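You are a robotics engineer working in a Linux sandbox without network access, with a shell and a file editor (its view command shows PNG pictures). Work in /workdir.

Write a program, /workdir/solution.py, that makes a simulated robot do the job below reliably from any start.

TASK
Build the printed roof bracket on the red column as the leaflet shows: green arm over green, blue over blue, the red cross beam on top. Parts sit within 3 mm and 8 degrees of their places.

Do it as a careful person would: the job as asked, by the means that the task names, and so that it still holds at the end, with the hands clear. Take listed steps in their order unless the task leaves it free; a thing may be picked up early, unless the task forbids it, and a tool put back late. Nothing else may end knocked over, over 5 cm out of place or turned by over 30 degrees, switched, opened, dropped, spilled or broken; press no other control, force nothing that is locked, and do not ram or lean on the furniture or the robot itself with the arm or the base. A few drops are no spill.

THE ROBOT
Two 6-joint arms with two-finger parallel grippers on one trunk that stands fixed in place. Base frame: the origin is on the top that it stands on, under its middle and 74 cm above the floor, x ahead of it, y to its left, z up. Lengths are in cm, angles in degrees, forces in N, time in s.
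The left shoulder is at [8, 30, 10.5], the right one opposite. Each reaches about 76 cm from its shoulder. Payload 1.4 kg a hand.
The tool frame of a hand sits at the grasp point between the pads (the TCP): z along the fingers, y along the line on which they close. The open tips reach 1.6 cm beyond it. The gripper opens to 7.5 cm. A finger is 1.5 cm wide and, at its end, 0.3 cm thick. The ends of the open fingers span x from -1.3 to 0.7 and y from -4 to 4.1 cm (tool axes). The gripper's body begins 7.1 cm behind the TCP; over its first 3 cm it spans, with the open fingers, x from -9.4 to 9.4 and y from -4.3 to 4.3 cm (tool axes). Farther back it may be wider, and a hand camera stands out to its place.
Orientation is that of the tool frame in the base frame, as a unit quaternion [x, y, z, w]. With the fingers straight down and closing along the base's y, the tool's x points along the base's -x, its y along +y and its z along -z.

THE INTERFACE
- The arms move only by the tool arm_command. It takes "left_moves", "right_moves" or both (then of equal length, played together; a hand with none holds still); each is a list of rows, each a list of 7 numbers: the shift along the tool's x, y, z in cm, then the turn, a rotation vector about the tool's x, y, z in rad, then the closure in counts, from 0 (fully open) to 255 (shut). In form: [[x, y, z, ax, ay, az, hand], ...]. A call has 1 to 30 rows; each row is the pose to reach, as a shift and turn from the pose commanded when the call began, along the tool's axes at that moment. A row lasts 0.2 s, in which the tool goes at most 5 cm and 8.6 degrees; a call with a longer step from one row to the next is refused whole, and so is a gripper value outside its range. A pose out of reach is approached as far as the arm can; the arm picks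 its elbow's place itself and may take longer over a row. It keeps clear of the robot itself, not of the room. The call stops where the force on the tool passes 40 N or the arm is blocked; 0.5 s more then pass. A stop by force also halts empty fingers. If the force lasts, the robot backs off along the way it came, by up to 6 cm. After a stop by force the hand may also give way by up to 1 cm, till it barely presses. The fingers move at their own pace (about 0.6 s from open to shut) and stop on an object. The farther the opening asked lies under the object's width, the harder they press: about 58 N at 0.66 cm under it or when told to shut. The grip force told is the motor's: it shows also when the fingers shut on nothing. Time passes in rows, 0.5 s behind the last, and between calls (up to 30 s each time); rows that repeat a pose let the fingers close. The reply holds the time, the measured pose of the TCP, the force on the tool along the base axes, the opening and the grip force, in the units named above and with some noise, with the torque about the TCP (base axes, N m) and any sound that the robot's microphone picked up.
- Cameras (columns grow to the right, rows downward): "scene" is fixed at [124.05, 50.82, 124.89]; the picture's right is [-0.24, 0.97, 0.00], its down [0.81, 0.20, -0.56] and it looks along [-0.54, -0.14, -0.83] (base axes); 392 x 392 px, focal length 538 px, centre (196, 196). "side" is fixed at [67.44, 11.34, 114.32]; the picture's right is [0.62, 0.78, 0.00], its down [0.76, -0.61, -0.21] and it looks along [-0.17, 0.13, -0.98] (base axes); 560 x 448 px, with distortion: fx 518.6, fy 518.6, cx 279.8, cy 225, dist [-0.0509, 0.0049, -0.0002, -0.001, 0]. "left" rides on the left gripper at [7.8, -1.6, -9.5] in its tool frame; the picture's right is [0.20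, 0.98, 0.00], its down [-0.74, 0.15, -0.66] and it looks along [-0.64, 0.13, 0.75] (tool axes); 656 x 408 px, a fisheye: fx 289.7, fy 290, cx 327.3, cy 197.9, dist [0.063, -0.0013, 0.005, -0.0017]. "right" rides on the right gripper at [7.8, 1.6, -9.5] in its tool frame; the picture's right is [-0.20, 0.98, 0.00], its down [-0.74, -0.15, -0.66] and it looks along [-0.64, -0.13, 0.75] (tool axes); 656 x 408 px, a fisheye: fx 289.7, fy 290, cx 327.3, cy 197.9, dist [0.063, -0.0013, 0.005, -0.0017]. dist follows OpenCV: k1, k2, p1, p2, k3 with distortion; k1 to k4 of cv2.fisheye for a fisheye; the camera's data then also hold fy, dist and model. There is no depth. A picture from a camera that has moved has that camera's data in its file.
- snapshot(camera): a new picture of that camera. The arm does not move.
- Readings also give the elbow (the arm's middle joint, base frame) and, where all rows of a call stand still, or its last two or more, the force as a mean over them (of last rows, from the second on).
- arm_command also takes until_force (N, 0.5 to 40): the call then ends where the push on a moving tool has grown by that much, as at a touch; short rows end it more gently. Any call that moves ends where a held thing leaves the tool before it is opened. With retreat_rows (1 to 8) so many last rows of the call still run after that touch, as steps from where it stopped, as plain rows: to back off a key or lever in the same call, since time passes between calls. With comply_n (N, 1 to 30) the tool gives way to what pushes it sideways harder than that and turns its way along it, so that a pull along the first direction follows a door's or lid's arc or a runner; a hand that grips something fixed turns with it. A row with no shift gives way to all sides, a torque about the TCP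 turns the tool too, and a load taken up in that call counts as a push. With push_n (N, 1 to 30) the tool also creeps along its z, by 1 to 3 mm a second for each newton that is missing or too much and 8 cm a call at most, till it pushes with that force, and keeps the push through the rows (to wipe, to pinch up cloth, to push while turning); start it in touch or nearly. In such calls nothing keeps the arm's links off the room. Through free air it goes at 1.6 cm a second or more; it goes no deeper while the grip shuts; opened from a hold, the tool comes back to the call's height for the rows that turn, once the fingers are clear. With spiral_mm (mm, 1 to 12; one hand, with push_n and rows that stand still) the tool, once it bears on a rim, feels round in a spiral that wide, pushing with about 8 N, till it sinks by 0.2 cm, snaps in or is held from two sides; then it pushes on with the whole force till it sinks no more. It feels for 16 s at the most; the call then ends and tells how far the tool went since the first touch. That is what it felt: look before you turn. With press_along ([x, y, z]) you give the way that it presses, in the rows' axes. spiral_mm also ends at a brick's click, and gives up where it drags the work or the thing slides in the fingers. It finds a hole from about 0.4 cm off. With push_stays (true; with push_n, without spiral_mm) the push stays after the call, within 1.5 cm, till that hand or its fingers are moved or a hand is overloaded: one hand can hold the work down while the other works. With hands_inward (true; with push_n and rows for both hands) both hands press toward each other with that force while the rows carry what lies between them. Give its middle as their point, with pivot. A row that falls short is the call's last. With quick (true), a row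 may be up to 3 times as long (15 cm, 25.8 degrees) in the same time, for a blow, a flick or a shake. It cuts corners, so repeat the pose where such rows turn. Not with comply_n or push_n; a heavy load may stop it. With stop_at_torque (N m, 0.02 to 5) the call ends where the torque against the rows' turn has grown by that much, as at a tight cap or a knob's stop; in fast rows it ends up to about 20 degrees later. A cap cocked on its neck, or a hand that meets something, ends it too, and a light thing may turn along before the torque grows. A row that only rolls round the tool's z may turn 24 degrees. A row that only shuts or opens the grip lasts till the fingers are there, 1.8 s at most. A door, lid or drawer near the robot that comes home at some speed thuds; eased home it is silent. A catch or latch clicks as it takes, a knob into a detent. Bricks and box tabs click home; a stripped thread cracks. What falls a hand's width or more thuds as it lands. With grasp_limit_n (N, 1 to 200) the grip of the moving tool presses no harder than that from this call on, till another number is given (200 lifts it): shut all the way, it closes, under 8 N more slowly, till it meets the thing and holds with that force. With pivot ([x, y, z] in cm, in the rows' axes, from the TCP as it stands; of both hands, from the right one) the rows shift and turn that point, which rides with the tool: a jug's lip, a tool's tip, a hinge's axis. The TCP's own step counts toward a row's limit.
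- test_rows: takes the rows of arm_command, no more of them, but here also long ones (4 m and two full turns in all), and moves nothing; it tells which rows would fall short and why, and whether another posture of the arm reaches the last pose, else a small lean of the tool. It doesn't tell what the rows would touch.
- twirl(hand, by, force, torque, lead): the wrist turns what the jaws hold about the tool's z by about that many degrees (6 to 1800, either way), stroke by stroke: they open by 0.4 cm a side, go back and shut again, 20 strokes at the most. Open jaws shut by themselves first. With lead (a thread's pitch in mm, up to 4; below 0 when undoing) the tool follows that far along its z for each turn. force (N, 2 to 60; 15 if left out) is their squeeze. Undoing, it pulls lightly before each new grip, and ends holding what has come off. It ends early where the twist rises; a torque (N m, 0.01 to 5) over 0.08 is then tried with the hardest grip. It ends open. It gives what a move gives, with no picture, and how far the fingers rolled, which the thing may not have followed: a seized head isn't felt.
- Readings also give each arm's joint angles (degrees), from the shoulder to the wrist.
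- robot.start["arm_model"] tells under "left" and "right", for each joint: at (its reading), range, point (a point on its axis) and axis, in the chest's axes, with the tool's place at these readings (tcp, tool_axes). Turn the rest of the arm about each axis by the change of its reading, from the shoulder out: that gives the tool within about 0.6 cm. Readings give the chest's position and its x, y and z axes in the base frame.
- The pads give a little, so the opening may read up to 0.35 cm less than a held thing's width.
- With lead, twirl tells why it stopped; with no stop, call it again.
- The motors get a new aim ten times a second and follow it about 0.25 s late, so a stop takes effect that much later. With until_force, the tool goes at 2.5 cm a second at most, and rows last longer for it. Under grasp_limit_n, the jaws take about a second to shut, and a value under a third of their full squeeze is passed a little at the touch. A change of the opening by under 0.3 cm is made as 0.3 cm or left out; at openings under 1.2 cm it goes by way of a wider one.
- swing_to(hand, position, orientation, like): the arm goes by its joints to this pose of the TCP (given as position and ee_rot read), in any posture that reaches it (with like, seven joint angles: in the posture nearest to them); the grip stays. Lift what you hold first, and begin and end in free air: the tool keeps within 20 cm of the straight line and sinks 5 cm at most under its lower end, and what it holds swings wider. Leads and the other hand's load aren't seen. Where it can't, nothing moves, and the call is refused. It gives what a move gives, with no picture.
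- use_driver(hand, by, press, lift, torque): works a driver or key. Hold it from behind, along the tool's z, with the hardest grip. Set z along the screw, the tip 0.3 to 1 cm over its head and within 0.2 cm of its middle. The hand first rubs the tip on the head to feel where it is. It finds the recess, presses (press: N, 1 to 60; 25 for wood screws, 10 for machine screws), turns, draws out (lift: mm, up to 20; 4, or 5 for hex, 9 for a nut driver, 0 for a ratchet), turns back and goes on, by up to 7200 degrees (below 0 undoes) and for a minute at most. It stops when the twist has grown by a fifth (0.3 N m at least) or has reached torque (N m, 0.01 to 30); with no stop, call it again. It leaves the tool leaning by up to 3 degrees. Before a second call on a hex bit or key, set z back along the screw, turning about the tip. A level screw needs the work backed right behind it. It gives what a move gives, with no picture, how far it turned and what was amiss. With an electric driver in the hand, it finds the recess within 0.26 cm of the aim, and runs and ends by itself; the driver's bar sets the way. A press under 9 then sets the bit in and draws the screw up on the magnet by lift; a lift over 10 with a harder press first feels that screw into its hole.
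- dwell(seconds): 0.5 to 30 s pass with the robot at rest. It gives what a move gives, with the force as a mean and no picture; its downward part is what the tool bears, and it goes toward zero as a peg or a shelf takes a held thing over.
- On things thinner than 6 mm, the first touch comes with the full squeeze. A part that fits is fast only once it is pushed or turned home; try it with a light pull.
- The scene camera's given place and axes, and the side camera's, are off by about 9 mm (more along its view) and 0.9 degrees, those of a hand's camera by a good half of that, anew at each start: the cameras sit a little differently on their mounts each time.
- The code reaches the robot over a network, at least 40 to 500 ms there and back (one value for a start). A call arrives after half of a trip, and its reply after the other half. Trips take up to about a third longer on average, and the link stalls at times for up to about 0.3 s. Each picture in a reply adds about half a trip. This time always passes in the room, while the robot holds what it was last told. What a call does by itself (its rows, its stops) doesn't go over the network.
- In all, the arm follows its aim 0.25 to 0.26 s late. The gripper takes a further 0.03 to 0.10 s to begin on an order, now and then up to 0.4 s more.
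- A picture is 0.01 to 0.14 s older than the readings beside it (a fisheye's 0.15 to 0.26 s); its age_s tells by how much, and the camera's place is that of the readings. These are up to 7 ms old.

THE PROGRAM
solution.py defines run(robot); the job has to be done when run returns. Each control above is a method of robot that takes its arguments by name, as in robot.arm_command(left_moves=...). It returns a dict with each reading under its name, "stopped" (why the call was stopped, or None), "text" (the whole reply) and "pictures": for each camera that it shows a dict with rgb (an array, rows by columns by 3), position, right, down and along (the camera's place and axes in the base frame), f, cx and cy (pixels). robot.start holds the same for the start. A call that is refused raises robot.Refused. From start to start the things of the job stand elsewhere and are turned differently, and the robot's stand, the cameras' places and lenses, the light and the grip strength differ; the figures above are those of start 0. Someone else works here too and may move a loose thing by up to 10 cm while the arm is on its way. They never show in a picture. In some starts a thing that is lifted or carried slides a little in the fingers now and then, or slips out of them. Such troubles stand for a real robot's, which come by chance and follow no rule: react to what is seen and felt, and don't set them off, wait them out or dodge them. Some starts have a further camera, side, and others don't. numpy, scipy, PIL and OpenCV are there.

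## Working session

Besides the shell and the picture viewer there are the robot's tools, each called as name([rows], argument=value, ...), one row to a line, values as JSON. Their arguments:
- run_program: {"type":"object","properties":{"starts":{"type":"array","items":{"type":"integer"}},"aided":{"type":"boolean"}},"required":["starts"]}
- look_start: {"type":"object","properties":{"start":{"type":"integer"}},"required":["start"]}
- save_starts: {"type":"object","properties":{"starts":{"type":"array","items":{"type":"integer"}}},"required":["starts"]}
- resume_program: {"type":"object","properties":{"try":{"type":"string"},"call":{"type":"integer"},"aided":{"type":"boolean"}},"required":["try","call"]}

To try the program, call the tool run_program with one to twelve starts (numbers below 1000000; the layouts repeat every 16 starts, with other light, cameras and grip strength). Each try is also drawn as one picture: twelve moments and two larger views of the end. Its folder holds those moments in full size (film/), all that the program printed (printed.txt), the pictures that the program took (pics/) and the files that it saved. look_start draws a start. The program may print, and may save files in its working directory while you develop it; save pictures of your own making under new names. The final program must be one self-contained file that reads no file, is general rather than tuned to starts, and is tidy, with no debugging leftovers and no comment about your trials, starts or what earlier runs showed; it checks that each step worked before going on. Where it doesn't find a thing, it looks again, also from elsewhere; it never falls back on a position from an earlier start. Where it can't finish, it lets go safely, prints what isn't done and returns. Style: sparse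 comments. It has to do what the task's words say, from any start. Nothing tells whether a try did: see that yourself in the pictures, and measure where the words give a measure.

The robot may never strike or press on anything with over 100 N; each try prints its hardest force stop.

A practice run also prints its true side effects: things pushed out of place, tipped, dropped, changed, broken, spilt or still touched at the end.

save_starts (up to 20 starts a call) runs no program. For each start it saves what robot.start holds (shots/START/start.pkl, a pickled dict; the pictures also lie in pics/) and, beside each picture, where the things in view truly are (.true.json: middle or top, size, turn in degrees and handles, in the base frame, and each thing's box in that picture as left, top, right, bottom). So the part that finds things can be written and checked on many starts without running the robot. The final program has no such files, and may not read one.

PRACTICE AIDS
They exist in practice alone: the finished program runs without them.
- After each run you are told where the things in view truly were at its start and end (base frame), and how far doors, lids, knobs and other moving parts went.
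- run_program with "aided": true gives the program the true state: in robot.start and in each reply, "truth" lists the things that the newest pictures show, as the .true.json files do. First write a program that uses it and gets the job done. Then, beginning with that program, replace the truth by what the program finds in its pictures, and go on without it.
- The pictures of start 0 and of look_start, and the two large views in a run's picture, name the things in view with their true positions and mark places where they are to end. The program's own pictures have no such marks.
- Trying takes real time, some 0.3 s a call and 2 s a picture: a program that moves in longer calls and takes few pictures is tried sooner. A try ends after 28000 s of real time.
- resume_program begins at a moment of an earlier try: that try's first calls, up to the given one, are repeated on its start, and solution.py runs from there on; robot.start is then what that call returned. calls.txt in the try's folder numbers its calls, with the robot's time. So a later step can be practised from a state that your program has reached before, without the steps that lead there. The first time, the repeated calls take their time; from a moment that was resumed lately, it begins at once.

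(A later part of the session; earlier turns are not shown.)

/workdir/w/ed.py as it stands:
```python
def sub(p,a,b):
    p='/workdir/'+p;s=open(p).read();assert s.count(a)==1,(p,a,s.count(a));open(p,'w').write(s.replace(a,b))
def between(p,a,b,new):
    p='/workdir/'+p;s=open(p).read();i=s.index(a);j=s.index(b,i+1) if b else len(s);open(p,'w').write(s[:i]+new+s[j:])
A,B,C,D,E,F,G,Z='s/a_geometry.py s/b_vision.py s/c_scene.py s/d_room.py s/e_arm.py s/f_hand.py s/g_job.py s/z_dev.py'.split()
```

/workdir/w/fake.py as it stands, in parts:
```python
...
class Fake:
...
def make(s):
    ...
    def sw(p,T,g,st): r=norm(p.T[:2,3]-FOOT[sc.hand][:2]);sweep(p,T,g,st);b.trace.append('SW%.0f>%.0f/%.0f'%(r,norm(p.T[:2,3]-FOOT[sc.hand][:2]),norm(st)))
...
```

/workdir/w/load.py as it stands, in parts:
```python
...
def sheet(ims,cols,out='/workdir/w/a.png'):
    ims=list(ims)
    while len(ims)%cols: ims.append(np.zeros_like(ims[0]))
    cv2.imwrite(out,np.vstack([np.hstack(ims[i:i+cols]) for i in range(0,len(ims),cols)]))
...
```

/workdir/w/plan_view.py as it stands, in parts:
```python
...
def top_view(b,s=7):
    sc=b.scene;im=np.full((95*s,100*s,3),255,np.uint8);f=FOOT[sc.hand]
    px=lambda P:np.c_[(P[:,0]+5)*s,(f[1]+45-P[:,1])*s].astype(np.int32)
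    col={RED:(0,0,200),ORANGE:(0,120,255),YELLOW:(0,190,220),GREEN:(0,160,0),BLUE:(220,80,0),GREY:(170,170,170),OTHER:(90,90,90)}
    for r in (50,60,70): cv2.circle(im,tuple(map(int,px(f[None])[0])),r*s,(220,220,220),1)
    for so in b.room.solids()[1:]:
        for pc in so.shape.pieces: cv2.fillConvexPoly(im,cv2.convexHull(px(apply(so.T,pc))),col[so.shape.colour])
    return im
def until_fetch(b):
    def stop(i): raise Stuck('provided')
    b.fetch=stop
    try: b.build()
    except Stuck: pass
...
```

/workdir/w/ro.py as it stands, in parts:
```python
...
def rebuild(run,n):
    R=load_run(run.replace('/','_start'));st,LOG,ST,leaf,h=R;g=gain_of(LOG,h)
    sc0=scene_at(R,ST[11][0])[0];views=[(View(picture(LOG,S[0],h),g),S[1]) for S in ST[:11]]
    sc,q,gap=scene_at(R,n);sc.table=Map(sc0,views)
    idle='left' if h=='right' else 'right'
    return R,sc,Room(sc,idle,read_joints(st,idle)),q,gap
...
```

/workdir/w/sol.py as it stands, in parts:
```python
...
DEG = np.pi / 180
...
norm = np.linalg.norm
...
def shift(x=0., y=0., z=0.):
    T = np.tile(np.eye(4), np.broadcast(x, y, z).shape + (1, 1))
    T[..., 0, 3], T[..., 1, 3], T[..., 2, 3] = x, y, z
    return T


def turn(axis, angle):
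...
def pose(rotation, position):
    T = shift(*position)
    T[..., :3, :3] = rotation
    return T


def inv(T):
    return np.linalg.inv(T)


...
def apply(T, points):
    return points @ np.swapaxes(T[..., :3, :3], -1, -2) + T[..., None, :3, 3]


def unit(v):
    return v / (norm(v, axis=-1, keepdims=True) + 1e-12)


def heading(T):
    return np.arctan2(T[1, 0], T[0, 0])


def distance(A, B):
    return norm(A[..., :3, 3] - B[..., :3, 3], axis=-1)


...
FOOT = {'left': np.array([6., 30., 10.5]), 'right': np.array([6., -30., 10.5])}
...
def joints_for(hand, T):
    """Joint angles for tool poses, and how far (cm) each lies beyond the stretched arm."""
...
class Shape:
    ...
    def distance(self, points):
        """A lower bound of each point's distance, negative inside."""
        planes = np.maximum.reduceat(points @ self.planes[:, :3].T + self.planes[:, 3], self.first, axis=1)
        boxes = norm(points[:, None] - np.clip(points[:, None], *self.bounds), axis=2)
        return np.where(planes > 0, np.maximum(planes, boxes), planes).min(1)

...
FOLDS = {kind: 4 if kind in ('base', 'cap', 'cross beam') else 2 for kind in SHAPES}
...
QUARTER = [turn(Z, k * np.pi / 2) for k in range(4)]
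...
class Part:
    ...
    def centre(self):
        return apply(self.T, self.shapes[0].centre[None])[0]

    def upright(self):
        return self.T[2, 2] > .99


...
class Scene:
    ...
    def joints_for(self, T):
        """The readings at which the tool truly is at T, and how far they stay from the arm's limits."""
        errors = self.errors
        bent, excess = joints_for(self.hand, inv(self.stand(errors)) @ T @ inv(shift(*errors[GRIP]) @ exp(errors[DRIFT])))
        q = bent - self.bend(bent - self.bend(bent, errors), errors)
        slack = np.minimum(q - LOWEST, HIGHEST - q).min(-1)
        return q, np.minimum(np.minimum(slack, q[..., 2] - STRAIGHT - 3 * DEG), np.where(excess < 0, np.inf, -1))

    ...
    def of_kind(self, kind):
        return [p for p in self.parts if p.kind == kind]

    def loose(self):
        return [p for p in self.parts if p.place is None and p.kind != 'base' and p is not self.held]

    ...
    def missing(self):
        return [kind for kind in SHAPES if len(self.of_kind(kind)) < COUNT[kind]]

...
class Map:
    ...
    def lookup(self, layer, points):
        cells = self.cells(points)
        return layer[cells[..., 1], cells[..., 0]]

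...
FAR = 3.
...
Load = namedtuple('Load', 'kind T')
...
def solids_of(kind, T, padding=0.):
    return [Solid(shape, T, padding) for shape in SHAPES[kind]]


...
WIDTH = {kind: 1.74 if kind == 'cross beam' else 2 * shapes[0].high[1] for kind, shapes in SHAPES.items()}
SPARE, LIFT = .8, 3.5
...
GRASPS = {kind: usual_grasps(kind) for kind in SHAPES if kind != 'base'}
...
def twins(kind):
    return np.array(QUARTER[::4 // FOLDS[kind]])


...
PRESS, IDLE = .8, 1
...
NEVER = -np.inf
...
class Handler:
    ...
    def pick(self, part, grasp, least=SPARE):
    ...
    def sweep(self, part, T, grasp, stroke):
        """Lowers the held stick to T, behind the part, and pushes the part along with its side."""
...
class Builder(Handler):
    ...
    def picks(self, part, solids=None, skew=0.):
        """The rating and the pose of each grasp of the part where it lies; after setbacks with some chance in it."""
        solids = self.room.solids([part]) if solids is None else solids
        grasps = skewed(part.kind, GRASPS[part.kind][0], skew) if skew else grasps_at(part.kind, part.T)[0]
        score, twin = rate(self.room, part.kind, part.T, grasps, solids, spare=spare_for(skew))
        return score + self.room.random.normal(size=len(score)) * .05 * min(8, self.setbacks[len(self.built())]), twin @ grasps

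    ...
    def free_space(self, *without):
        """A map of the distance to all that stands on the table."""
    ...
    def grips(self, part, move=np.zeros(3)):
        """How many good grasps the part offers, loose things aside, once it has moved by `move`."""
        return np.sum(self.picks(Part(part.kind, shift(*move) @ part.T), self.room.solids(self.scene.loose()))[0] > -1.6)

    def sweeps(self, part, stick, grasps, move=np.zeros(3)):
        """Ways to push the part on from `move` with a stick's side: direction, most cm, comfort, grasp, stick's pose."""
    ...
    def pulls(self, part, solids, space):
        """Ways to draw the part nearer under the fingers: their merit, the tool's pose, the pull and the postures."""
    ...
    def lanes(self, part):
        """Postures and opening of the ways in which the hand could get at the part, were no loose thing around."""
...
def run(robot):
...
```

```bash
cd /workdir/w; cat ro.py; cat show.py; cat ../s/c_scene.py | sed -n 95,345p
```

```text
from show import *
def rebuild(run,n):
    R=load_run(run.replace('/','_start'));st,LOG,ST,leaf,h=R;g=gain_of(LOG,h)
    sc0=scene_at(R,ST[11][0])[0];views=[(View(picture(LOG,S[0],h),g),S[1]) for S in ST[:11]]
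    sc,q,gap=scene_at(R,n);sc.table=Map(sc0,views)
    idle='left' if h=='right' else 'right'
    return R,sc,Room(sc,idle,read_joints(st,idle)),q,gap
if __name__=='__main__':
    R,sc,room,q,gap=rebuild('014/9',502)
    nxt=[S for S in R[2] if S[0]>502]
    p=min([p for p in sc.parts if 'arm' in p.kind or 'beam' in p.kind],key=lambda p:distance(p.T,sc.tool(q)))
    k=max(i for i in range(502) if R[1][i][1].get('grasp_limit_n'));q0=read_joints(R[1][k][2],R[4]);sc.take(p,q0);L=Load(p.kind,p.T)
    sol=room.solids();G=room.gaps(q[None],gap,sol,L)[0];print(p.kind,q//DEG,[(i,round(x,2)) for i,x in enumerate(G) if x<2.5],len(sol),[x.kind for x in sc.parts][:8])
    print((sc.tool(q)@p.T)[:3,3],sc.table.lookup(sc.table.room,(sc.tool(q)@p.T)[None,:3,3]))
    cv2.imwrite('a.png',np.clip(sc.table.room*12,0,255).astype(np.uint8).T[::-1,::-1])
# show.py RUN [-s scale] [-c x0,y0,x1,y1] [-n] idx... : pictures at the given log lengths with the believed outlines
from load import *
import argparse
def load_run(run):
    d=glob.glob(f'/workdir/runs/{run}*')[0] if not os.path.isdir(f'/workdir/runs/{run}') else f'/workdir/runs/{run}'
    return pickle.load(open(d+'/log.pkl','rb'))
def picture(LOG,n,hand):
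    p=dict(LOG[n-1][2]['pictures'][hand]);p['rgb']=cv2.imdecode(p['rgb'],1);return p
def gain_of(LOG,hand):
    n=next(i for i,l in enumerate(LOG) if l[0]=='snapshot');return white_balance(picture(LOG,n+1,hand))
def scene_at(R,n,before=False):
    st,LOG,ST,leaf,h=R
    S=[s for s in ST if s[0]<=n-before][-1]
    sc=Scene(h,inv(read_pose(st,h))@camera_pose(st['pictures'][h]));sc.leaflet=leaf;sc.errors=S[3].copy()
    for k,T,place,held in S[4]:
        p=Part(k,T);p.place=place;sc.reset(p,T,spread(T,(.1,.1,.1),(1,1,1)))
        if held: sc.held=p
    r=[l[2] for l in LOG[:n] if isinstance(l[2],dict) and h+'_position' in l[2]][-1]
    return sc,read_joints(r,h),r[h+'_finger_gap']
if __name__=='__main__':
    a=argparse.ArgumentParser();a.add_argument('run');a.add_argument('idx',nargs='+',type=int);a.add_argument('-s',type=float,default=1.)
    a.add_argument('-c',default=None);a.add_argument('-n',action='store_true');a.add_argument('-k',type=int,default=2);a=a.parse_args()
    R=load_run(a.run);g=gain_of(R[1],R[4]);ims=[]
    for n in a.idx:
        sc,q,gap=scene_at(R,n);v=View(picture(R[1],n,R[4]),g)
        im=cv2.resize(np.clip(v.image,0,255).astype(np.uint8)[:,:,::-1],None,fx=a.s,fy=a.s,interpolation=cv2.INTER_CUBIC) if a.n else overlay(v,sc,q,gap,a.s)
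        if a.c: x0,y0,x1,y1=[int(int(x)*a.s) for x in a.c.split(',')];im=im[y0:y1,x0:x1]
        im=np.ascontiguousarray(im);cv2.putText(im,str(n),(4,16),0,.5,(255,255,0),1);ims.append(im)
    sheet(ims,min(a.k,len(ims)))
        back = inv(self.tool(q, errors))
        return np.array([log(back @ self.tool(q, errors + 1e-5 * e)) for e in np.eye(ERRORS)]).T / 1e-5

    def uncertainty(self, q):
        J = self.sensitivity(q, self.errors)[:3]
        return np.sqrt(np.trace(J @ self.cov[:ERRORS, :ERRORS] @ J.T))

    def of_kind(self, kind):
        return [p for p in self.parts if p.kind == kind]

    def loose(self):
        return [p for p in self.parts if p.place is None and p.kind != 'base' and p is not self.held]

    def slot(self, part):
        first = ERRORS + 6 * self.parts.index(part)
        return slice(first, first + 6)

    def reset(self, part, T, cov):
        if part not in self.parts:
            self.parts.append(part)
            self.cov = np.pad(self.cov, (0, 6))
        s = self.slot(part)
        self.cov[s], self.cov[:, s] = 0, 0
        part.T, self.cov[s, s] = T, cov

    def loosen(self, part, shifts, turns):
        s = self.slot(part)
        self.cov[s, s] += spread(part.T, shifts, turns)

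    def tie(self, part, anchor, relative, shifts, turns):
        """Takes in that the part sits on the anchor as it should, within the given play."""
        H = np.zeros((6, len(self.cov)))
        H[:, self.slot(part)], H[:, self.slot(anchor)] = np.eye(6), -adjoint(inv(relative))
        gain = self.cov @ H.T @ inv(H @ self.cov @ H.T + spread(np.eye(4), shifts, turns))
        x = -gain @ log(inv(anchor.T @ relative) @ part.T)
        self.errors, self.cov = self.errors + x[:ERRORS], self.cov - gain @ H @ self.cov
        self.cov = (self.cov + self.cov.T) / 2
        for p in self.parts:
            p.T = p.T @ exp(x[self.slot(p)])

    def fixed(self, part):
        """Whether the part is in the hand or in the bracket, and so can't just have been moved away."""
        return part is self.held or part.place is not None or (
            part.kind == 'base' and any(p.place is not None for p in self.parts))

    def missing(self):
        return [kind for kind in SHAPES if len(self.of_kind(kind)) < COUNT[kind]]

    def forget(self, part, hint=True):
        if hint:
            self.last_seen[part.kind] = part.T[:3, 3]
        self.cov = np.delete(np.delete(self.cov, self.slot(part), 0), self.slot(part), 1)
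        self.parts.remove(part)
        if part is self.held:
            self.held = None

    def take(self, part, q):
        """The fingers centre the part and square it up."""
        T = inv(self.tool(q)) @ part.T
        axis = T[:3, np.abs(T[1, :3]).argmax()]
        skew = np.cross(axis * np.sign(axis[1]), (0, 1, 0))
        T = exp(np.r_[0, 0, 0, skew]) @ T
        peg = np.sign(inv(T)[0, 3]) * (part.shapes[0].high[0] - PEG_INSET)
        T[1, 3] -= T[1] @ ((peg, 0, 1.2, 1) if 'arm' in part.kind else (0, 0, 0, 1))
        more = 1 + 10 * norm(skew)
        self.reset(part, T, spread(T, (.1 * more, .03 * more, .1 * more), (.6 + 40 * abs(skew[0]), 1.5 * more, .6)))
        self.held, part.place = part, None

    def wander(self, q):
        """The arm's remaining error is much the same in like postures, and new in others."""
        keep = 0. if self.last_q is None else np.exp(-norm(q - self.last_q) / (40 * DEG))
        self.errors[DRIFT] *= keep
        self.cov[DRIFT] *= keep
        self.cov[:, DRIFT] *= keep
        self.cov[DRIFT, DRIFT] += np.diag((1.03 - keep ** 2) * DOUBT[DRIFT] ** 2)
        self.last_q = q

    def bodies(self, q, gap, errors=None, poses=None):
        """All that the camera may see, in its frame."""
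        from_tool = inv(self.camera_mount(errors))
        from_table = from_tool @ inv(self.tool(q, errors))
        bodies = [Body(shape, (from_tool if p is self.held else from_table) @ (poses[p] if poses else p.T), p)
                  for p in self.parts for shape in p.shapes]
        bodies += [Body(shape, from_tool @ shift(y=side * gap / 2), 'finger') for side, shape in FINGERS.items()]
        bodies.append(Body(PALM, from_tool, None))
        return bodies if self.leaflet is None else bodies + [Body(LEAFLET, from_table @ self.leaflet, None)]

    def fit(self, view, q, gap, fresh, skip, earlier=None):
        """Fits the picture. Parts in `fresh` start from a pose and covariance of their own."""
        cov, means = self.cov.copy(), {p: p.T for p in self.parts}
        for part, (T, own) in fresh.items():
            s = self.slot(part)
            cov[s], cov[:, s] = 0, 0
            means[part], cov[s, s] = T, own
        prior, x, doubt = inv(cov), np.zeros(len(cov)), cov
        if earlier:
            x[:ERRORS] = earlier.errors - self.errors
            doubt = cov.copy()
            doubt[:ERRORS], doubt[:, :ERRORS] = 0, 0
            doubt[:ERRORS, :ERRORS] = earlier.cov[:ERRORS, :ERRORS] + cov[:ERRORS, :ERRORS] / 25
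            for part in set(earlier.poses).intersection(self.parts).difference(fresh):
                x[self.slot(part)] = log(inv(means[part]) @ earlier.poses[part])
        arm = np.zeros((6, len(x)))
        arm[:, :ERRORS] = adjoint(inv(self.camera_mount())) @ self.sensitivity(q, self.errors + x[:ERRORS])
        needed, widest = {}, np.inf
        for limit in (40, 20, 10, 5, 2.5, 2, 1.5):
            if limit > 2 * widest:
                continue
            errors = self.errors + x[:ERRORS]
            poses = {p: means[p] @ exp(x[self.slot(p)]) for p in self.parts}
            bodies = self.bodies(q, gap, errors, poses)
            which = [i for i, b in enumerate(bodies) if b.part is not None and b.part not in skip]
            edges, colours = view.outline(bodies, which) if which else (None, [])
            if not len(colours):
                return Fit(errors, poses, cov, {}, {}, {})
            P = edges.rays * edges.depths[:, None]
            pull = edges.normals * (view.f / edges.depths)[:, None]
            J, reach, weight = np.zeros((len(P), len(x))), np.zeros(len(P)), np.zeros(len(P))
            for i in np.unique(edges.body):
                part, mine = bodies[i].part, edges.body == i
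                moves = np.zeros_like(arm) if part == 'finger' or part is self.held else -arm
                moves[:, MOUNT] -= np.eye(6)
                if part != 'finger':
                    moves[:, self.slot(part)] = adjoint(bodies[i].T)
                rows = np.c_[pull[mine], np.cross(P[mine], pull[mine])]
                J[mine] = rows @ moves
                if i not in needed:
                    variance = ((rows @ (moves @ doubt @ moves.T)) * rows).sum(1).max()
                    needed[i] = np.clip(3 * np.sqrt(variance), 2.5, 14 if part in fresh and part is not self.held else 40)
                reach[mine] = min(limit, needed[i])
                weight[mine] = min(1, 40 / mine.sum())
            widest = max(needed.values())
            J[:, BLUR] = 1
            if reach.max() > 4:
                offset, found = view.rough_border(edges, colours, reach)
            else:
                offset, found = view.fine_border(edges, colours, reach.max())
            miss = errors[BLUR] - offset - J @ x
            for _ in range(5):
                trust = found * weight / (1 + ((miss + J @ x) / np.maximum(.5, .3 * reach)) ** 2) / (reach / 3) ** 2
                trust[1:] *= .4 * ~found[0]
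                information = prior + J.T @ (J * trust.sum(0)[:, None])
                x = -np.linalg.solve(information, J.T @ (trust * miss).sum(0))
        good = (found & (np.abs(miss + J @ x) < 1)).any(0)
        wood = view.across(view.labels, edges, [-3.])[:, 0] == WOOD
        owners = [bodies[i].part for i in edges.body]
        counts = [{p: int(sum(f for o, f in zip(owners, flags) if o is p)) for p in set(owners)}
                  for flags in (np.ones(len(P)), good, wood)]
        return Fit(self.errors + x[:ERRORS], {p: means[p] @ exp(x[self.slot(p)]) for p in self.parts},
                   inv(information), *counts)

    def observe(self, view, q, gap, fresh=None, fingers=False, search=True):
        """Takes in a picture; returns for each part the share and number of its edge samples that fit."""
        self.wander(q)
        fresh, skip = dict(fresh or {}), set() if fingers else {'finger'}
        fit = self.fit(view, q, gap, fresh, skip)
        fit = self.follow_strays(view, q, gap, fit, fresh, skip)
        for _ in range(2 if search else 0):
            new = self.find_new(view, q, gap, fit, skip)
            if not new:
                break
            fresh.update({p: lying(p.T) for p in new})
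            fit = self.fit(view, q, gap, fresh, skip, fit)
            fit = self.weigh_rivals(view, q, gap, fit, fresh, skip)
            wrong = [p for p in new if share(fit, p) < .55 or fit.expected.get(p, 0) < 15]
            fresh.update({p: lying(fit.poses[p]) for p in new})
            outdated = [p for p in self.parts if p not in new and not self.fixed(p) and any(
                n.kind == p.kind and (distance(fit.poses[n], fit.poses[p]) < 2 or (COUNT[p.kind] == 1 and p in skip))
                for n in new if n not in wrong)]
            for part in wrong + outdated:
                self.forget(part, hint=False)
                fresh.pop(part, None)
            fit = self.fit(view, q, gap, fresh, skip, fit)
            if len(wrong) == len(new):
                break
        fit = self.weigh_rivals(view, q, gap, fit, fresh, skip)
        self.errors, self.cov = fit.errors, fit.cov
        for part in self.parts:
            part.T = fit.poses[part]
            part.support += fit.matched.get(part, 0)
        return {p: (0. if p in skip else share(fit, p), fit.expected.get(p, 99 * (p in skip))) for p in self.parts}

    def follow_strays(self, view, q, gap, fit, fresh, skip):
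        """Parts that don't fit may have shifted a little; else they are left out, or are gone."""
        strays = [p for p in self.parts if fit.expected.get(p, 0) >= 15 and share(fit, p) < .45]
        if all(p.place is None for p in strays):
            strays = [p for p in strays if p.kind != 'base' or not self.fixed(p)]
        if not strays:
            return fit
        trial = {p: self.slid(p.T) if p is self.held else lying(p.T) if p.upright() and p.T[2, 3] < .3 else anyhow(p.T)
                 for p in strays}
        other = self.fit(view, q, gap, {**fresh, **trial}, skip, fit)
        for part in strays:
            if share(other, part) > max(.6, share(fit, part) + .25) and other.expected[part] >= 25:
                fresh[part] = other.poses[part], trial[part][1]
            elif fit.bare[part] > .65 * fit.expected[part] and not self.fixed(part):
                self.forget(part)
                fresh.pop(part, None)
            elif share(fit, part) < .33:
                skip.add(part)
        return self.fit(view, q, gap, fresh, skip, fit)

    @staticmethod
    def slid(T):
        return T, spread(T, (.6, .06, .6), (2, 10, 2))

    def find_new(self, view, q, gap, fit, skip):
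        camera = self.tool(q, fit.errors) @ self.camera_mount(fit.errors)
        foot = FOOT[self.hand][:2]
        bodies = [b for b in self.bodies(q, gap, fit.errors, fit.poses)
                  if b.part not in skip or b.part == 'finger' or self.fixed(b.part)]

        def in_reach(p):
            return norm(p[:2] - foot) < 86 and p[0] > -12

        top = TopView(view, camera, bodies, camera[:2, 3], min(70, 3 * camera[2, 3] + 10))
        new = [Part(kind, T) for kind, T in top.find(in_reach)
               if kind not in self.dropped and sum(map(self.fixed, self.of_kind(kind))) < COUNT[kind]]
        for part in new:
            self.reset(part, *lying(part.T))
        return new

    def weigh_rivals(self, view, q, gap, fit, fresh, skip):
        """A block looks much the same after a quarter turn; the most telling picture so far decides."""
        trial = {p: lying(fit.poses[p] @ QUARTER[1]) for p in self.loose()
                 if p.kind == 'block' and p.lead < 25 and fit.expected.get(p, 0) >= 15}
        other = self.fit(view, q, gap, {**fresh, **trial}, skip, fit) if trial else fit
        turned = {}
        for part in trial:
            now, then = merit(fit, part), merit(other, part)
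            if abs(then - now) > part.lead and max(now, then) > 0:
                part.lead = abs(then - now)
                if then > now:
                    turned[part] = lying(other.poses[part])
        fresh.update(turned)
        return self.fit(view, q, gap, fresh, skip, fit) if turned else fit

    def adopt(self, kind, poses, looks):
        """Takes in a part at that one of the poses whose outline suits the pictures best, if any does."""
        part, distinct, results = Part(kind, np.eye(4)), [], []
        for T in poses:
            if all(misfit(kind, T, other)[1] > 15 * DEG for other in distinct):
                distinct.append(T)
        others = set(self.parts) | {'finger'}
        self.reset(part, *anyhow(part.T))
        for T in distinct[:8]:
            own, fits = spread(T, (.15, .15, .15), (5, 5, 5)), []
            for look in looks * 2:
                fits.append(self.fit(*look, {part: (T, own + spread(T, (.07, .07, .07), (1, 1, 1)))}, others))
                T, own = fits[-1].poses[part], fits[-1].cov[self.slot(part), self.slot(part)]
            fits = fits[len(looks):]
```

```bash
cd /workdir/w; cat multi.py; grep -E "^ +(8[0-9]|9[0-9]|10[0-2]) " ../runs/019_start25/dev.txt | grep -v "glide\|home" | cut -c1-150; python multi.py 019/25:98b 019/25:98 019/25:100
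```

```text
# multi.py [-s -c -k -n] run:idx ... ; overlay of the state BEFORE the look if idx ends with b
from show import *
a=argparse.ArgumentParser();a.add_argument('items',nargs='+');a.add_argument('-s',type=float,default=1.)
a.add_argument('-c',default=None);a.add_argument('-n',action='store_true');a.add_argument('-k',type=int,default=2);a=a.parse_args()
ims=[];RR={}
for it in a.items:
    run,n=it.split(':');run=run.replace('/','_start');b=n.endswith('b');n=int(n.rstrip('b'))
    R=RR.setdefault(run,None) or load_run(run);RR[run]=R;g=gain_of(R[1],R[4])
    sc,q,gap=scene_at(R,n,b);v=View(picture(R[1],n,R[4]),g)
    im=cv2.resize(np.clip(v.image,0,255).astype(np.uint8)[:,:,::-1],None,fx=a.s,fy=a.s,interpolation=cv2.INTER_CUBIC) if a.n else overlay(v,sc,q,gap,a.s)
    if a.c: x0,y0,x1,y1=[int(int(x)*a.s) for x in a.c.split(',')];im=im[y0:y1,x0:x1]
    im=np.ascontiguousarray(im);cv2.putText(im,it,(4,16),0,.5,(255,255,0),1);ims.append(im)
sheet(ims,min(a.k,len(ims)))
  80  161.5   look n=15 
  85  168.0   look n=15 
  89  175.4   gap 1.76
  89  175.4 SWEEP block [70.3  25.3  -0.03] r 64.5 [-8.  0.  0.] [-10.  52.  57.  33.  -8. -13.]
  90  181.9     travel 3 free 1.6 [ 0.1  -0.47  1.55  1.01  0.03  0.2 ]
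  91  181.9   look n=14 held 0.93/214 [0.2 0.3 -0.7 -0.1 0.3 0.0]
  97  206.5     travel 2 free -3.8 [ 0.04  0.29  0.89  0.57 -0.25 -0.14]
  98  206.5   look n=14 held 0.94/215 [0.3 0.3 -0.8 -0.1 0.3 0.0] B:0.69/29
  98  206.5 SWEPT True (0.8214285714285714, 28) [64.73 27.25 -0.02] r 58.8
  98  206.5 SEARCH ['base']
  99  212.2     travel 1 free 3.0 [-0.13  0.3   0.2   0.35 -1.41  0.18]
 100  212.2   look n=14 held 0.90/215 [0.3 0.3 -0.9 -0.2 0.3 0.0]
 101  216.9     travel 1 free 3.0 [-0.08  0.44  0.47  0.87  0.38  0.28]
 102  216.9   look n=15 held 0.94/216 [0.3 0.3 -0.9 -0.2 0.3 0.0]
 102  216.9 PUT [59.   46.66  0.  ] tilt 0
```

View /workdir/w/a.png

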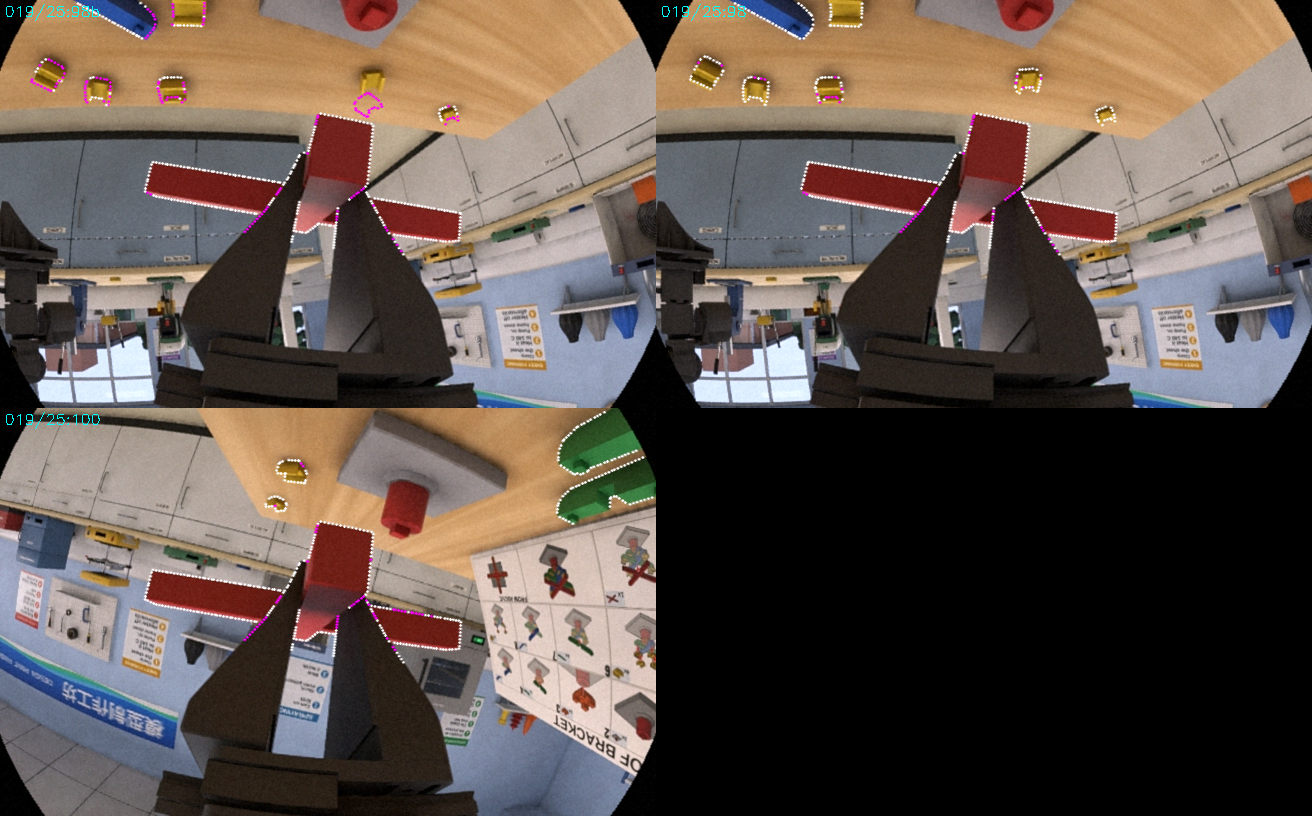

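```bash
cd /workdir/w; python multi.py 019/25:91b; sed -n 345,420p ../s/c_scene.py
```

```text
            fits = fits[len(looks):]
            results.append((sum(merit(f, part) for f in fits), np.mean([share(f, part) for f in fits]), T))
        _, fitting, T = max(results, key=lambda result: result[0], default=(0, 0, None))
        if fitting < .55:
            self.forget(part, hint=False)
            return False
        part.T = T = nearest_twin(kind, T, np.eye(4))
        self.reset(part, *(lying(levelled(T)) if part.upright() and T[2, 3] < .3 else anyhow(T)))
        for look in looks:
            self.observe(*look, search=False)
        return True


class Map:
    """The table top and the leaflet, from pictures taken all round."""
    CELL, HALF = .5, 170

    def __init__(self, scene, views):
        self.centre = FOOT[scene.hand][:2] + (15, 0)
        self.views = [(view, inv(scene.camera(q))) for view, q in views]
        wood = self.votes(0, lambda v: np.where(v.labels == WOOD, 1., -.6 * np.isin(v.labels, (GREY, OTHER))))
        top = wood > .1
        for part in scene.parts:
            corners = self.cells(apply(part.T, part.shapes[0].corners))
            top |= grow(cv2.fillConvexPoly(np.zeros(top.shape, np.uint8), cv2.convexHull(corners), 1), 6)
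        inner = ~grow(grow(~grow(top, 2), 2), 4)
        _, index, stats, _ = cv2.connectedComponentsWithStats(inner.astype(np.uint8))
        homes = [index[y, x] for p in scene.parts for x, y in self.cells(p.T[None, :3, 3]) if index[y, x]]
        self.room = cv2.distanceTransform(np.isin(index, homes).astype(np.uint8), cv2.DIST_L2, 5) * self.CELL

    def cells(self, points):
        return np.clip(np.round((points[..., :2] - self.centre) / self.CELL) + self.HALF, 0, 2 * self.HALF).astype(np.int32)

    def lookup(self, layer, points):
        cells = self.cells(points)
        return layer[cells[..., 1], cells[..., 0]]

    def votes(self, z, opinion):
        points, total, count = grid(self.centre, self.HALF, z, self.CELL), 0, 1
        for view, to_camera in self.views:
            P = apply(to_camera, points)
            seen = (view.sample(view.valid, P) > 0) & (view.sample(view.labels, P) != DARK)
            total, count = total + seen * view.sample(opinion(view).astype(np.float32), P), count + seen
        return total / count

    def find_leaflet(self):
        def paper(view):
            return np.where(view.white, 1., -1.5 * (view.labels == WOOD))

        along = np.r_[-20.5, np.arange(-18, 19, 4), 20.5, -21.5, 21.5, -24, 24]
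        weights = np.r_[2, np.ones(10), 2, -2, -2, -1, -1]
        rows = [(apply(LEAFLET_LEAN, box(along, [0], [s])), weights) for s in (.8, 7, 14, 21, 28)]
        rows += [(box(along[:12], [y], [0]), -np.ones(12)) for y in (-.6, -2)]
        layers = [self.votes(points[0, 2], paper) for points, _ in rows]
        top = (self.room > 0).astype(np.uint8)
        outline = cv2.fillConvexPoly(top, cv2.convexHull(cv2.findNonZero(top)), 1)
        best, score = shift(*self.centre), 0
        for span, step, sweep, angle in ((66, 2, 180, 6), (2.5, .5, 6, 1.5), (.6, .2, 1.5, .5)):
            moves, score = np.arange(-span, span + .01, step), -np.inf
            offsets = box(moves, moves, [0])[:, None]
            for T in best @ turn(Z, np.arange(-sweep, sweep + .01, angle) * DEG):
                total = sum(self.lookup(layer, apply(T, points) + offsets) @ w for layer, (points, w) in zip(layers, rows))
                total *= self.lookup(outline, apply(T, box((-15, 15), (0, 14), [0])) + offsets).min(1)
                if total.max() > score:
                    score, best = total.max(), shift(*offsets[total.argmax(), 0]) @ T
        return best, score


def share(fit, part):
    return fit.matched.get(part, 0) / max(1, fit.expected.get(part, 0))


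def merit(fit, part):
    return 2 * fit.matched.get(part, 0) - fit.expected.get(part, 0)
```

View /workdir/w/a.png

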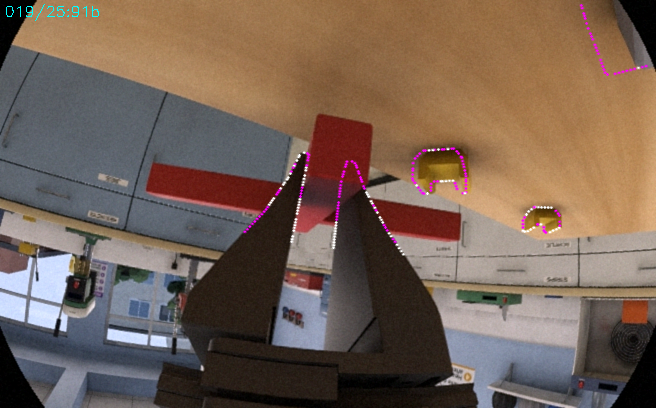

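```bash
cd /workdir/w; grep -n "def across" -A8 ../s/b_vision.py; export OMP_NUM_THREADS=1; cat > e1.py <<'E'
from ed import *
between(G,'    def sweeps(self','    def pulls(self','''    def sweeps(self, part, stick, grasps, move=np.zeros(3)):
        """Ways to push the part on from `move` with a stick's side: direction, most cm, comfort, grasp, stick's pose."""
        scene, room, kind = self.scene, self.room, stick.kind
        solids, space, options = room.solids([part, stick]), self.free_space(part, stick), []
        part = Part(part.kind, shift(*move) @ part.T)
        own = solids_of(part.kind, part.T)
        for angle in np.arange(0, 360, 7.5) * DEG:
            frame = shift(*part.centre()[:2], .5) @ turn(Z, angle)
            way, leeway = frame[:3, 0], self.leeway(part, frame[:3, 0], space, 12)
            behind = IDLE + WIDTH[kind] / 2 - apply(inv(frame) @ part.T, part.shapes[0].corners)[:, 0].min()
            moves = shift(*np.vstack([np.outer((LIFT, LIFT / 2), (0, 0, 1)), np.outer(range(leeway + IDLE + 1), way)]).T)
            for side, slope in itertools.product(QUARTER[1::2], (0, 10)) if leeway > 1 else ():
                T = frame @ shift(-behind) @ side @ shift(2.5) @ turn(Y, slope * DEG) @ shift(-stick.shapes[0].high[0])
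                q, slack = scene.joints_for(moves[:, None] @ T @ grasps)
                reach = np.cumprod(slack > 2 * DEG, 0).sum(0) + np.minimum(slack.min(0), .2)
                for k in np.argsort(-reach)[:min(4, np.sum(reach > 4.5 + IDLE))]:
                    gaps = room.gaps(q[:, k], WIDTH[kind], own + solids, Load(kind, inv(grasps[k])))
                    gaps[3:, :len(own)] = FAR
                    clear = (gaps[:, :-1].min(1) > .7) & (gaps[:, -1] > .3) & (slack[:, k] > 2 * DEG)
                    comfort = min(slack[:4, k].min() / (10 * DEG), 1) - .05 * slope
                    options.append((way, np.cumprod(clear).sum() - 3 - IDLE, comfort, k, T))
        return [option for option in options if option[1] > 1]

    def course(self, part, stick, grasps):
        """Where a series of sweeps leaves the part, until it can be taken; empty if there is no such series."""
        out, still = (part.centre() - FOOT[self.arm.hand]) * (1, 1, 0), np.zeros(3)
        havens = [turn(Z, angle * DEG)[:3, :3] @ unit(out) * r - out for angle in range(-42, 43, 6) for r in (40, 46, 52, 57)]
        havens = np.array([move for move in havens if self.grips(part, move) > 2] or [-out])
        paths, visited = [[still]], []
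        while paths and len(visited) < 30:
            path = paths.pop(np.argmin([3 * len(path) + norm(havens - path[-1], axis=1).min() for path in paths]))
            here = path[-1]
            if self.grips(part, here) > 2:
                return list(part.centre() + path)[1:]
            if all(norm(here - move) > 2.5 for move in visited):
                visited.append(here)
                strokes = {tuple(way * n) for way, most, *_ in self.sweeps(part, stick, grasps, here)
                           for n in (most, 2 * most // 3, most // 3) if n > 1}
                paths += [path + [here + stroke] for stroke in strokes]
        return []

    def toward(self, part, stick, grasps, target):
        """The sweeps that bring the part much nearer to the target: their merit, the grasp, the stick's pose and stroke."""
        options, wanted = [], target - part.centre()
        for way, most, comfort, k, T in self.sweeps(part, stick, grasps):
            length = np.clip(way @ wanted, 0, most)
            miss = norm(wanted - length * way)
            if miss < .6 * norm(wanted):
                options.append((.5 * comfort - miss, k, T, (length + IDLE) * way))
        return options

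    def rake(self, part):
        """Takes a long part by its end, and sweeps this one to where it can be taken."""
        scene = self.scene
        sticks = [p for p in scene.loose() if p is not part and p.shapes[0].high[0] > 10 and p.upright()]
        for stick in sorted(sticks, key=lambda p: p.kind != 'cross beam') if self.grips(part) < 2 else ():
            (holds, grasps), (poses, merits) = self.picks(stick), GRASPS[stick.kind]
            ends = np.flatnonzero((holds > NEVER) & (poses[:, 0, 3] < -7) & (poses[:, 0, 2] > 0))
            turned, ends = (twins(stick.kind)[:, None] @ poses[ends]).reshape(-1, 4, 4), np.tile(ends, FOLDS[stick.kind])
            course = self.course(part, stick, turned) if len(ends) else []
            if course:
                break
        else:
            return False
        _, best = max((merit + (holds + merits)[ends[k]], ends[k]) for merit, k, _, _ in self.toward(part, stick, turned, course[0]))
        self.handled[part] += 1
        self.pick(stick, grasps[best])
        for target in course:
            grasps = twins(stick.kind) @ inv(stick.T)
            options = self.toward(part, stick, grasps, target)
            if not options or scene.missing():
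                break
            _, k, T, stroke = max(options, key=lambda option: option[0])
            self.sweep(part, T, grasps[k], stroke)
            part = min(scene.of_kind(part.kind), key=lambda p: distance(p.T, part.T), default=part)
        self.lane = next(iter(self.lanes(part)), None)
        return True

''')
E
python e1.py; cat > u5.py <<'E'
# real state -> fake builder
from plan_view import *
from ro import rebuild
def real(run,n):
    R,sc,room,q,gap=rebuild(run,n);b=make(int(run.split('/')[1])%16);s=b.scene
    s.parts,s.cov,s.errors,s.table,s.leaflet=sc.parts,sc.cov,sc.errors,sc.table,sc.leaflet
    return b
def verbose(b):
    co=b.course;sw=b.sweeps;f=FOOT[b.scene.hand]
    pol=lambda P:'%.0f/%.0f'%(norm((P-f)[:2]),np.degrees(np.arctan2(*(P-f)[1::-1])))
    def c(p,st,g):
        t=time.time();r=co(p,st,g);print('course',st.kind,pol(st.centre()),len(g),sorted({round(np.degrees(np.arccos(-x[2,2]))) for x in g}),pol(p.centre()),[pol(x) for x in r],'t%.0f'%(time.time()-t));return r
    def s(p,st,g,m=np.zeros(3)):
        r=sw(p,st,g,m);d={}
        for way,most,_,k,T in r:
            a=round((np.degrees(np.arctan2(way[1],way[0])-np.arctan2(*(p.centre()+m-f)[1::-1])))%360);d[a]=max(d.get(a,0),int(most))
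        print('   ',pol(p.centre()+m),len(g),d);return r
    b.course=c;b.sweeps=s
if __name__=='__main__':
    b=real(sys.argv[1],int(sys.argv[2]));verbose(b);a=top_view(b,6);print(b.scene.leaflet[:2,3],heading(b.scene.leaflet)/DEG,make(9).scene.leaflet[:2,3])
    until_fetch(b);print(b.trace)
    t=b.scene.table;P=np.stack(np.meshgrid(np.arange(600)/6-5,FOOT[b.scene.hand][1]+45-np.arange(570)/6),-1)
    a[t.lookup(t.room,P)<1.5]//=2
    sheet([a,top_view(b,6)],2)
E
timeout 500 python u5.py 019/25 184 | cut -c1-220
```

```text
72:    def across(self, layer, edges, pixels, smooth=False):
73-        steps = np.atleast_2d(pixels)[..., None] / self.f
74-        return self.sample(layer, edges.rays[:, None] + steps * edges.normals[:, None], smooth)
75-
76-    def contour(self, body):
77-        shape, T = body.shape, body.T
78-        sight = shape.points - inv(T)[:3, 3]
79-        rim = np.flatnonzero((sight * shape.faces1).sum(1) * (sight * shape.faces2).sum(1) < 0)
80-        P = apply(T, shape.points[rim])
[36.2  47.13] 48.5 [35.99 48.1 ]
    76/6 44 {99: 3, 106: 2}
    76/8 44 {104: 3, 292: 3, 299: 3}
    75/11 44 {297: 4}
course cross beam 52/20 44 [22, 30, 38, 45] 76/6 [] t3
    76/6 52 {99: 2}
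course long green arm 23/-29 52 [0, 8, 15, 22, 30, 38] 76/6 [] t1
    76/6 56 {99: 2, 106: 2}
course long blue arm 33/-38 56 [0, 8, 15, 22, 30, 38, 45] 76/6 [] t1
['CB*', 'CB*']
```

View /workdir/w/a.png

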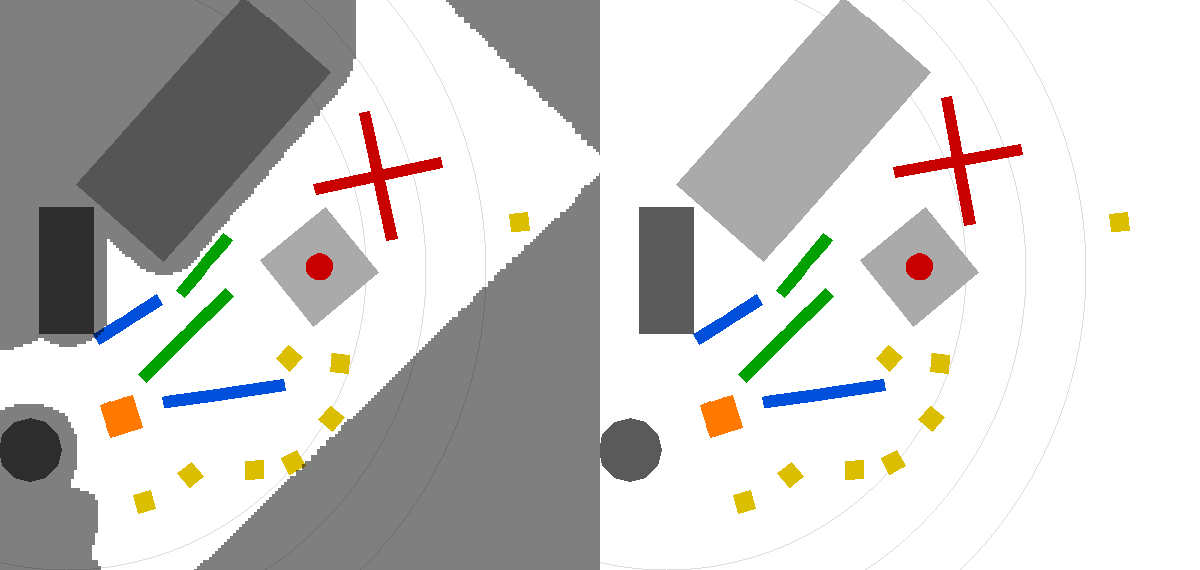

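```bash
cd /workdir/w; export OMP_NUM_THREADS=1; grep -n "^UPPER\|^LOWEST\|^HIGHEST\|^STRAIGHT\|WRIST" ../s/a_geometry.py | head; grep -n "def joints_for" -A22 ../s/c_scene.py | head -40; grep -n "def solve" -A28 ../s/a_geometry.py; cat > u6.py <<'E'
from u5 import *
b=real('019/25',184);sc,room=b.scene,b.room
part=max(sc.of_kind('block'),key=b.remoteness);stick=sc.of_kind('cross beam')[0];kind=stick.kind
solids=room.solids([part,stick]);names=['idle','t1','t2','f1','f2']+[p.kind[:5]+str(i) for p in sc.parts if p not in(part,stick) for i,_ in enumerate(p.shapes)]+['leaf','self','table']
poses=GRASPS[kind][0];G=poses[(poses[:,0,3]<-9)&(poses[:,0,2]>.55)&(poses[:,0,2]<.75)&(poses[:,2,2]<0)]
print([(g[:3,3].round(1),round(np.degrees(np.arccos(-g[2,2]))),g[2,0].round(1)) for g in G])
az=np.arctan2(*(part.centre()-FOOT[sc.hand])[1::-1])
for a in (90,100,110,120):
  for slope in (0,5,10):
    frame=shift(*part.centre()[:2],.5)@turn(Z,az+a*DEG);way=frame[:3,0]
    behind=IDLE+WIDTH[kind]/2-apply(inv(frame)@part.T,part.shapes[0].corners)[:,0].min()
    moves=shift(*np.vstack([np.outer((LIFT,LIFT/2),(0,0,1)),np.outer(range(0,13,2),way)]).T)
    T=frame@shift(-behind)@QUARTER[3]@shift(2.5)@turn(Y,slope*DEG)@shift(-10.8)
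    g=G[-1];q,slack=sc.joints_for(moves@T@g);gaps=room.gaps(q,1.74,solids,Load(kind,inv(g)))[:,:-1]
    print(a,slope,(slack/DEG).round().astype(int),' '.join('%s%.1f'%(names[x.argmin()][:6],x.min()) for x in gaps[2:]),(q[2]/DEG).round())
E
python u6.py
```

```text
103:UPPER, FORE, FORE_RISE, WRIST = 26.403, 24.497, 6.002, 7.401
104:STRAIGHT = np.arctan2(FORE_RISE, FORE)
107:LOWEST = np.array([-148, -88, 2, -88, -88, -118]) * DEG
108:HIGHEST = np.array([148, 118, 175, 88, 88, 118]) * DEG
115:    tool = wrist @ shift(z=-WRIST) @ turn(X, q[..., 4]) @ turn(Z, q[..., 5]) @ FLANGE
126:    r = np.hypot(w[..., 0], w[..., 1]) - 2 + WRIST * np.sin(pitch)
127:    z = w[..., 2] + WRIST * np.cos(pitch)
141:    roll = wrist @ shift(z=-WRIST)
86:    def joints_for(self, T):
87-        """The readings at which the tool truly is at T, and how far they stay from the arm's limits."""
88-        errors = self.errors
89-        bent, excess = joints_for(self.hand, inv(self.stand(errors)) @ T @ inv(shift(*errors[GRIP]) @ exp(errors[DRIFT])))
90-        q = bent - self.bend(bent - self.bend(bent, errors), errors)
91-        slack = np.minimum(q - LOWEST, HIGHEST - q).min(-1)
92-        return q, np.minimum(np.minimum(slack, q[..., 2] - STRAIGHT - 3 * DEG), np.where(excess < 0, np.inf, -1))
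93-
94-    def sensitivity(self, q, errors):
95-        back = inv(self.tool(q, errors))
96-        return np.array([log(back @ self.tool(q, errors + 1e-5 * e)) for e in np.eye(ERRORS)]).T / 1e-5
97-
98-    def uncertainty(self, q):
99-        J = self.sensitivity(q, self.errors)[:3]
100-        return np.sqrt(np.trace(J @ self.cov[:ERRORS, :ERRORS] @ J.T))
101-
102-    def of_kind(self, kind):
103-        return [p for p in self.parts if p.kind == kind]
104-
105-    def loose(self):
106-        return [p for p in self.parts if p.place is None and p.kind != 'base' and p is not self.held]
107-
108-    def slot(self, part):
[(array([-9.8,  0. ,  1.5]), 45, np.float64(-0.7)), (array([-9.7,  0. ,  1.6]), 38, np.float64(-0.6)), (array([-9.8,  0. ,  1.8]), 45, np.float64(-0.7)), (array([-9.7,  0. ,  1.9]), 38, np.float64(-0.6)), (array([-9.8,  0. ,  2.1]), 45, np.float64(-0.7)), (array([-9.7,  0. ,  2.2]), 38, np.float64(-0.6))]
90 0 [34 38 41 42 42 42 41 39 37] base1-0.9 base1-1.0 base10.0 leaf-0.0 leaf-0.3 leaf-0.6 leaf-1.0 [ 2. 51. 58. 34.  3.  0.]
90 5 [-57   9  18  19  20  19  17  14   9] base1-0.3 base1-0.0 leaf0.2 leaf-0.1 leaf-0.5 leaf-0.8 leaf-1.2 [ 3. 60. 35. 53.  2.  0.]
90 10 [-57 -57 -57 -57 -57 -57 -57 -57 -57] leaf0.5 leaf0.2 leaf-0.1 leaf-0.4 leaf-0.7 leaf-1.0 leaf-1.4 [ 3. 69. 14. 70.  2.  0.]
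100 0 [22 27 31 36 39 42 44 46 47] leaf1.3 leaf1.1 base10.5 base1-0.7 base1-0.9 base10.0 leaf0.1 [-2. 57. 48. 40. 11. 12.]
100 5 [-57 -57 -57   2  14  20  24  26  28] leaf0.9 leaf0.8 leaf0.7 base1-0.1 base10.1 leaf-0.0 leaf-0.3 [-2. 71. 14. 64. 10. 12.]
100 10 [-57 -57 -57 -57 -57 -57 -57 -57 -57] leaf0.9 leaf0.7 leaf0.4 leaf0.2 leaf-0.1 leaf-0.4 leaf-0.7 [-1. 70. 14. 71.  8. 13.]
110 0 [-57 -57 -57  15  26  34  39  44  48] leaf1.3 leaf1.4 leaf1.3 leaf1.1 leaf0.9 base10.0 base1-1.4 [-6. 74. 14. 60. 19. 24.]
110 5 [-57 -57 -57 -57 -57 -57  16  25  31] leaf1.3 leaf1.1 leaf0.9 leaf0.7 leaf0.7 base10.4 base1-0.5 [-5. 72. 14. 66. 17. 24.]
110 10 [-57 -57 -57 -57 -57 -57 -57 -57 -57] leaf1.3 leaf1.1 leaf0.9 leaf0.7 leaf0.4 leaf0.2 leaf-0.1 [-4. 70. 14. 72. 14. 25.]
120 0 [-57 -57 -57 -57 -57   4  24  34  42] leaf1.6 leaf1.5 leaf1.3 leaf1.3 leaf1.4 leaf1.2 leaf1.1 [-9. 75. 14. 64. 26. 36.]
120 5 [-57 -57 -57 -57 -57 -57 -57   6  23] leaf1.6 leaf1.4 leaf1.3 leaf1.1 leaf1.0 leaf0.9 leaf0.9 [-8. 73. 14. 69. 22. 36.]
120 10 [-57 -57 -57 -57 -57 -57 -57 -57 -57] leaf1.5 leaf1.4 leaf1.2 leaf1.1 leaf0.9 leaf0.7 leaf0.5 [-7. 71. 14. 75. 19. 37.]
```

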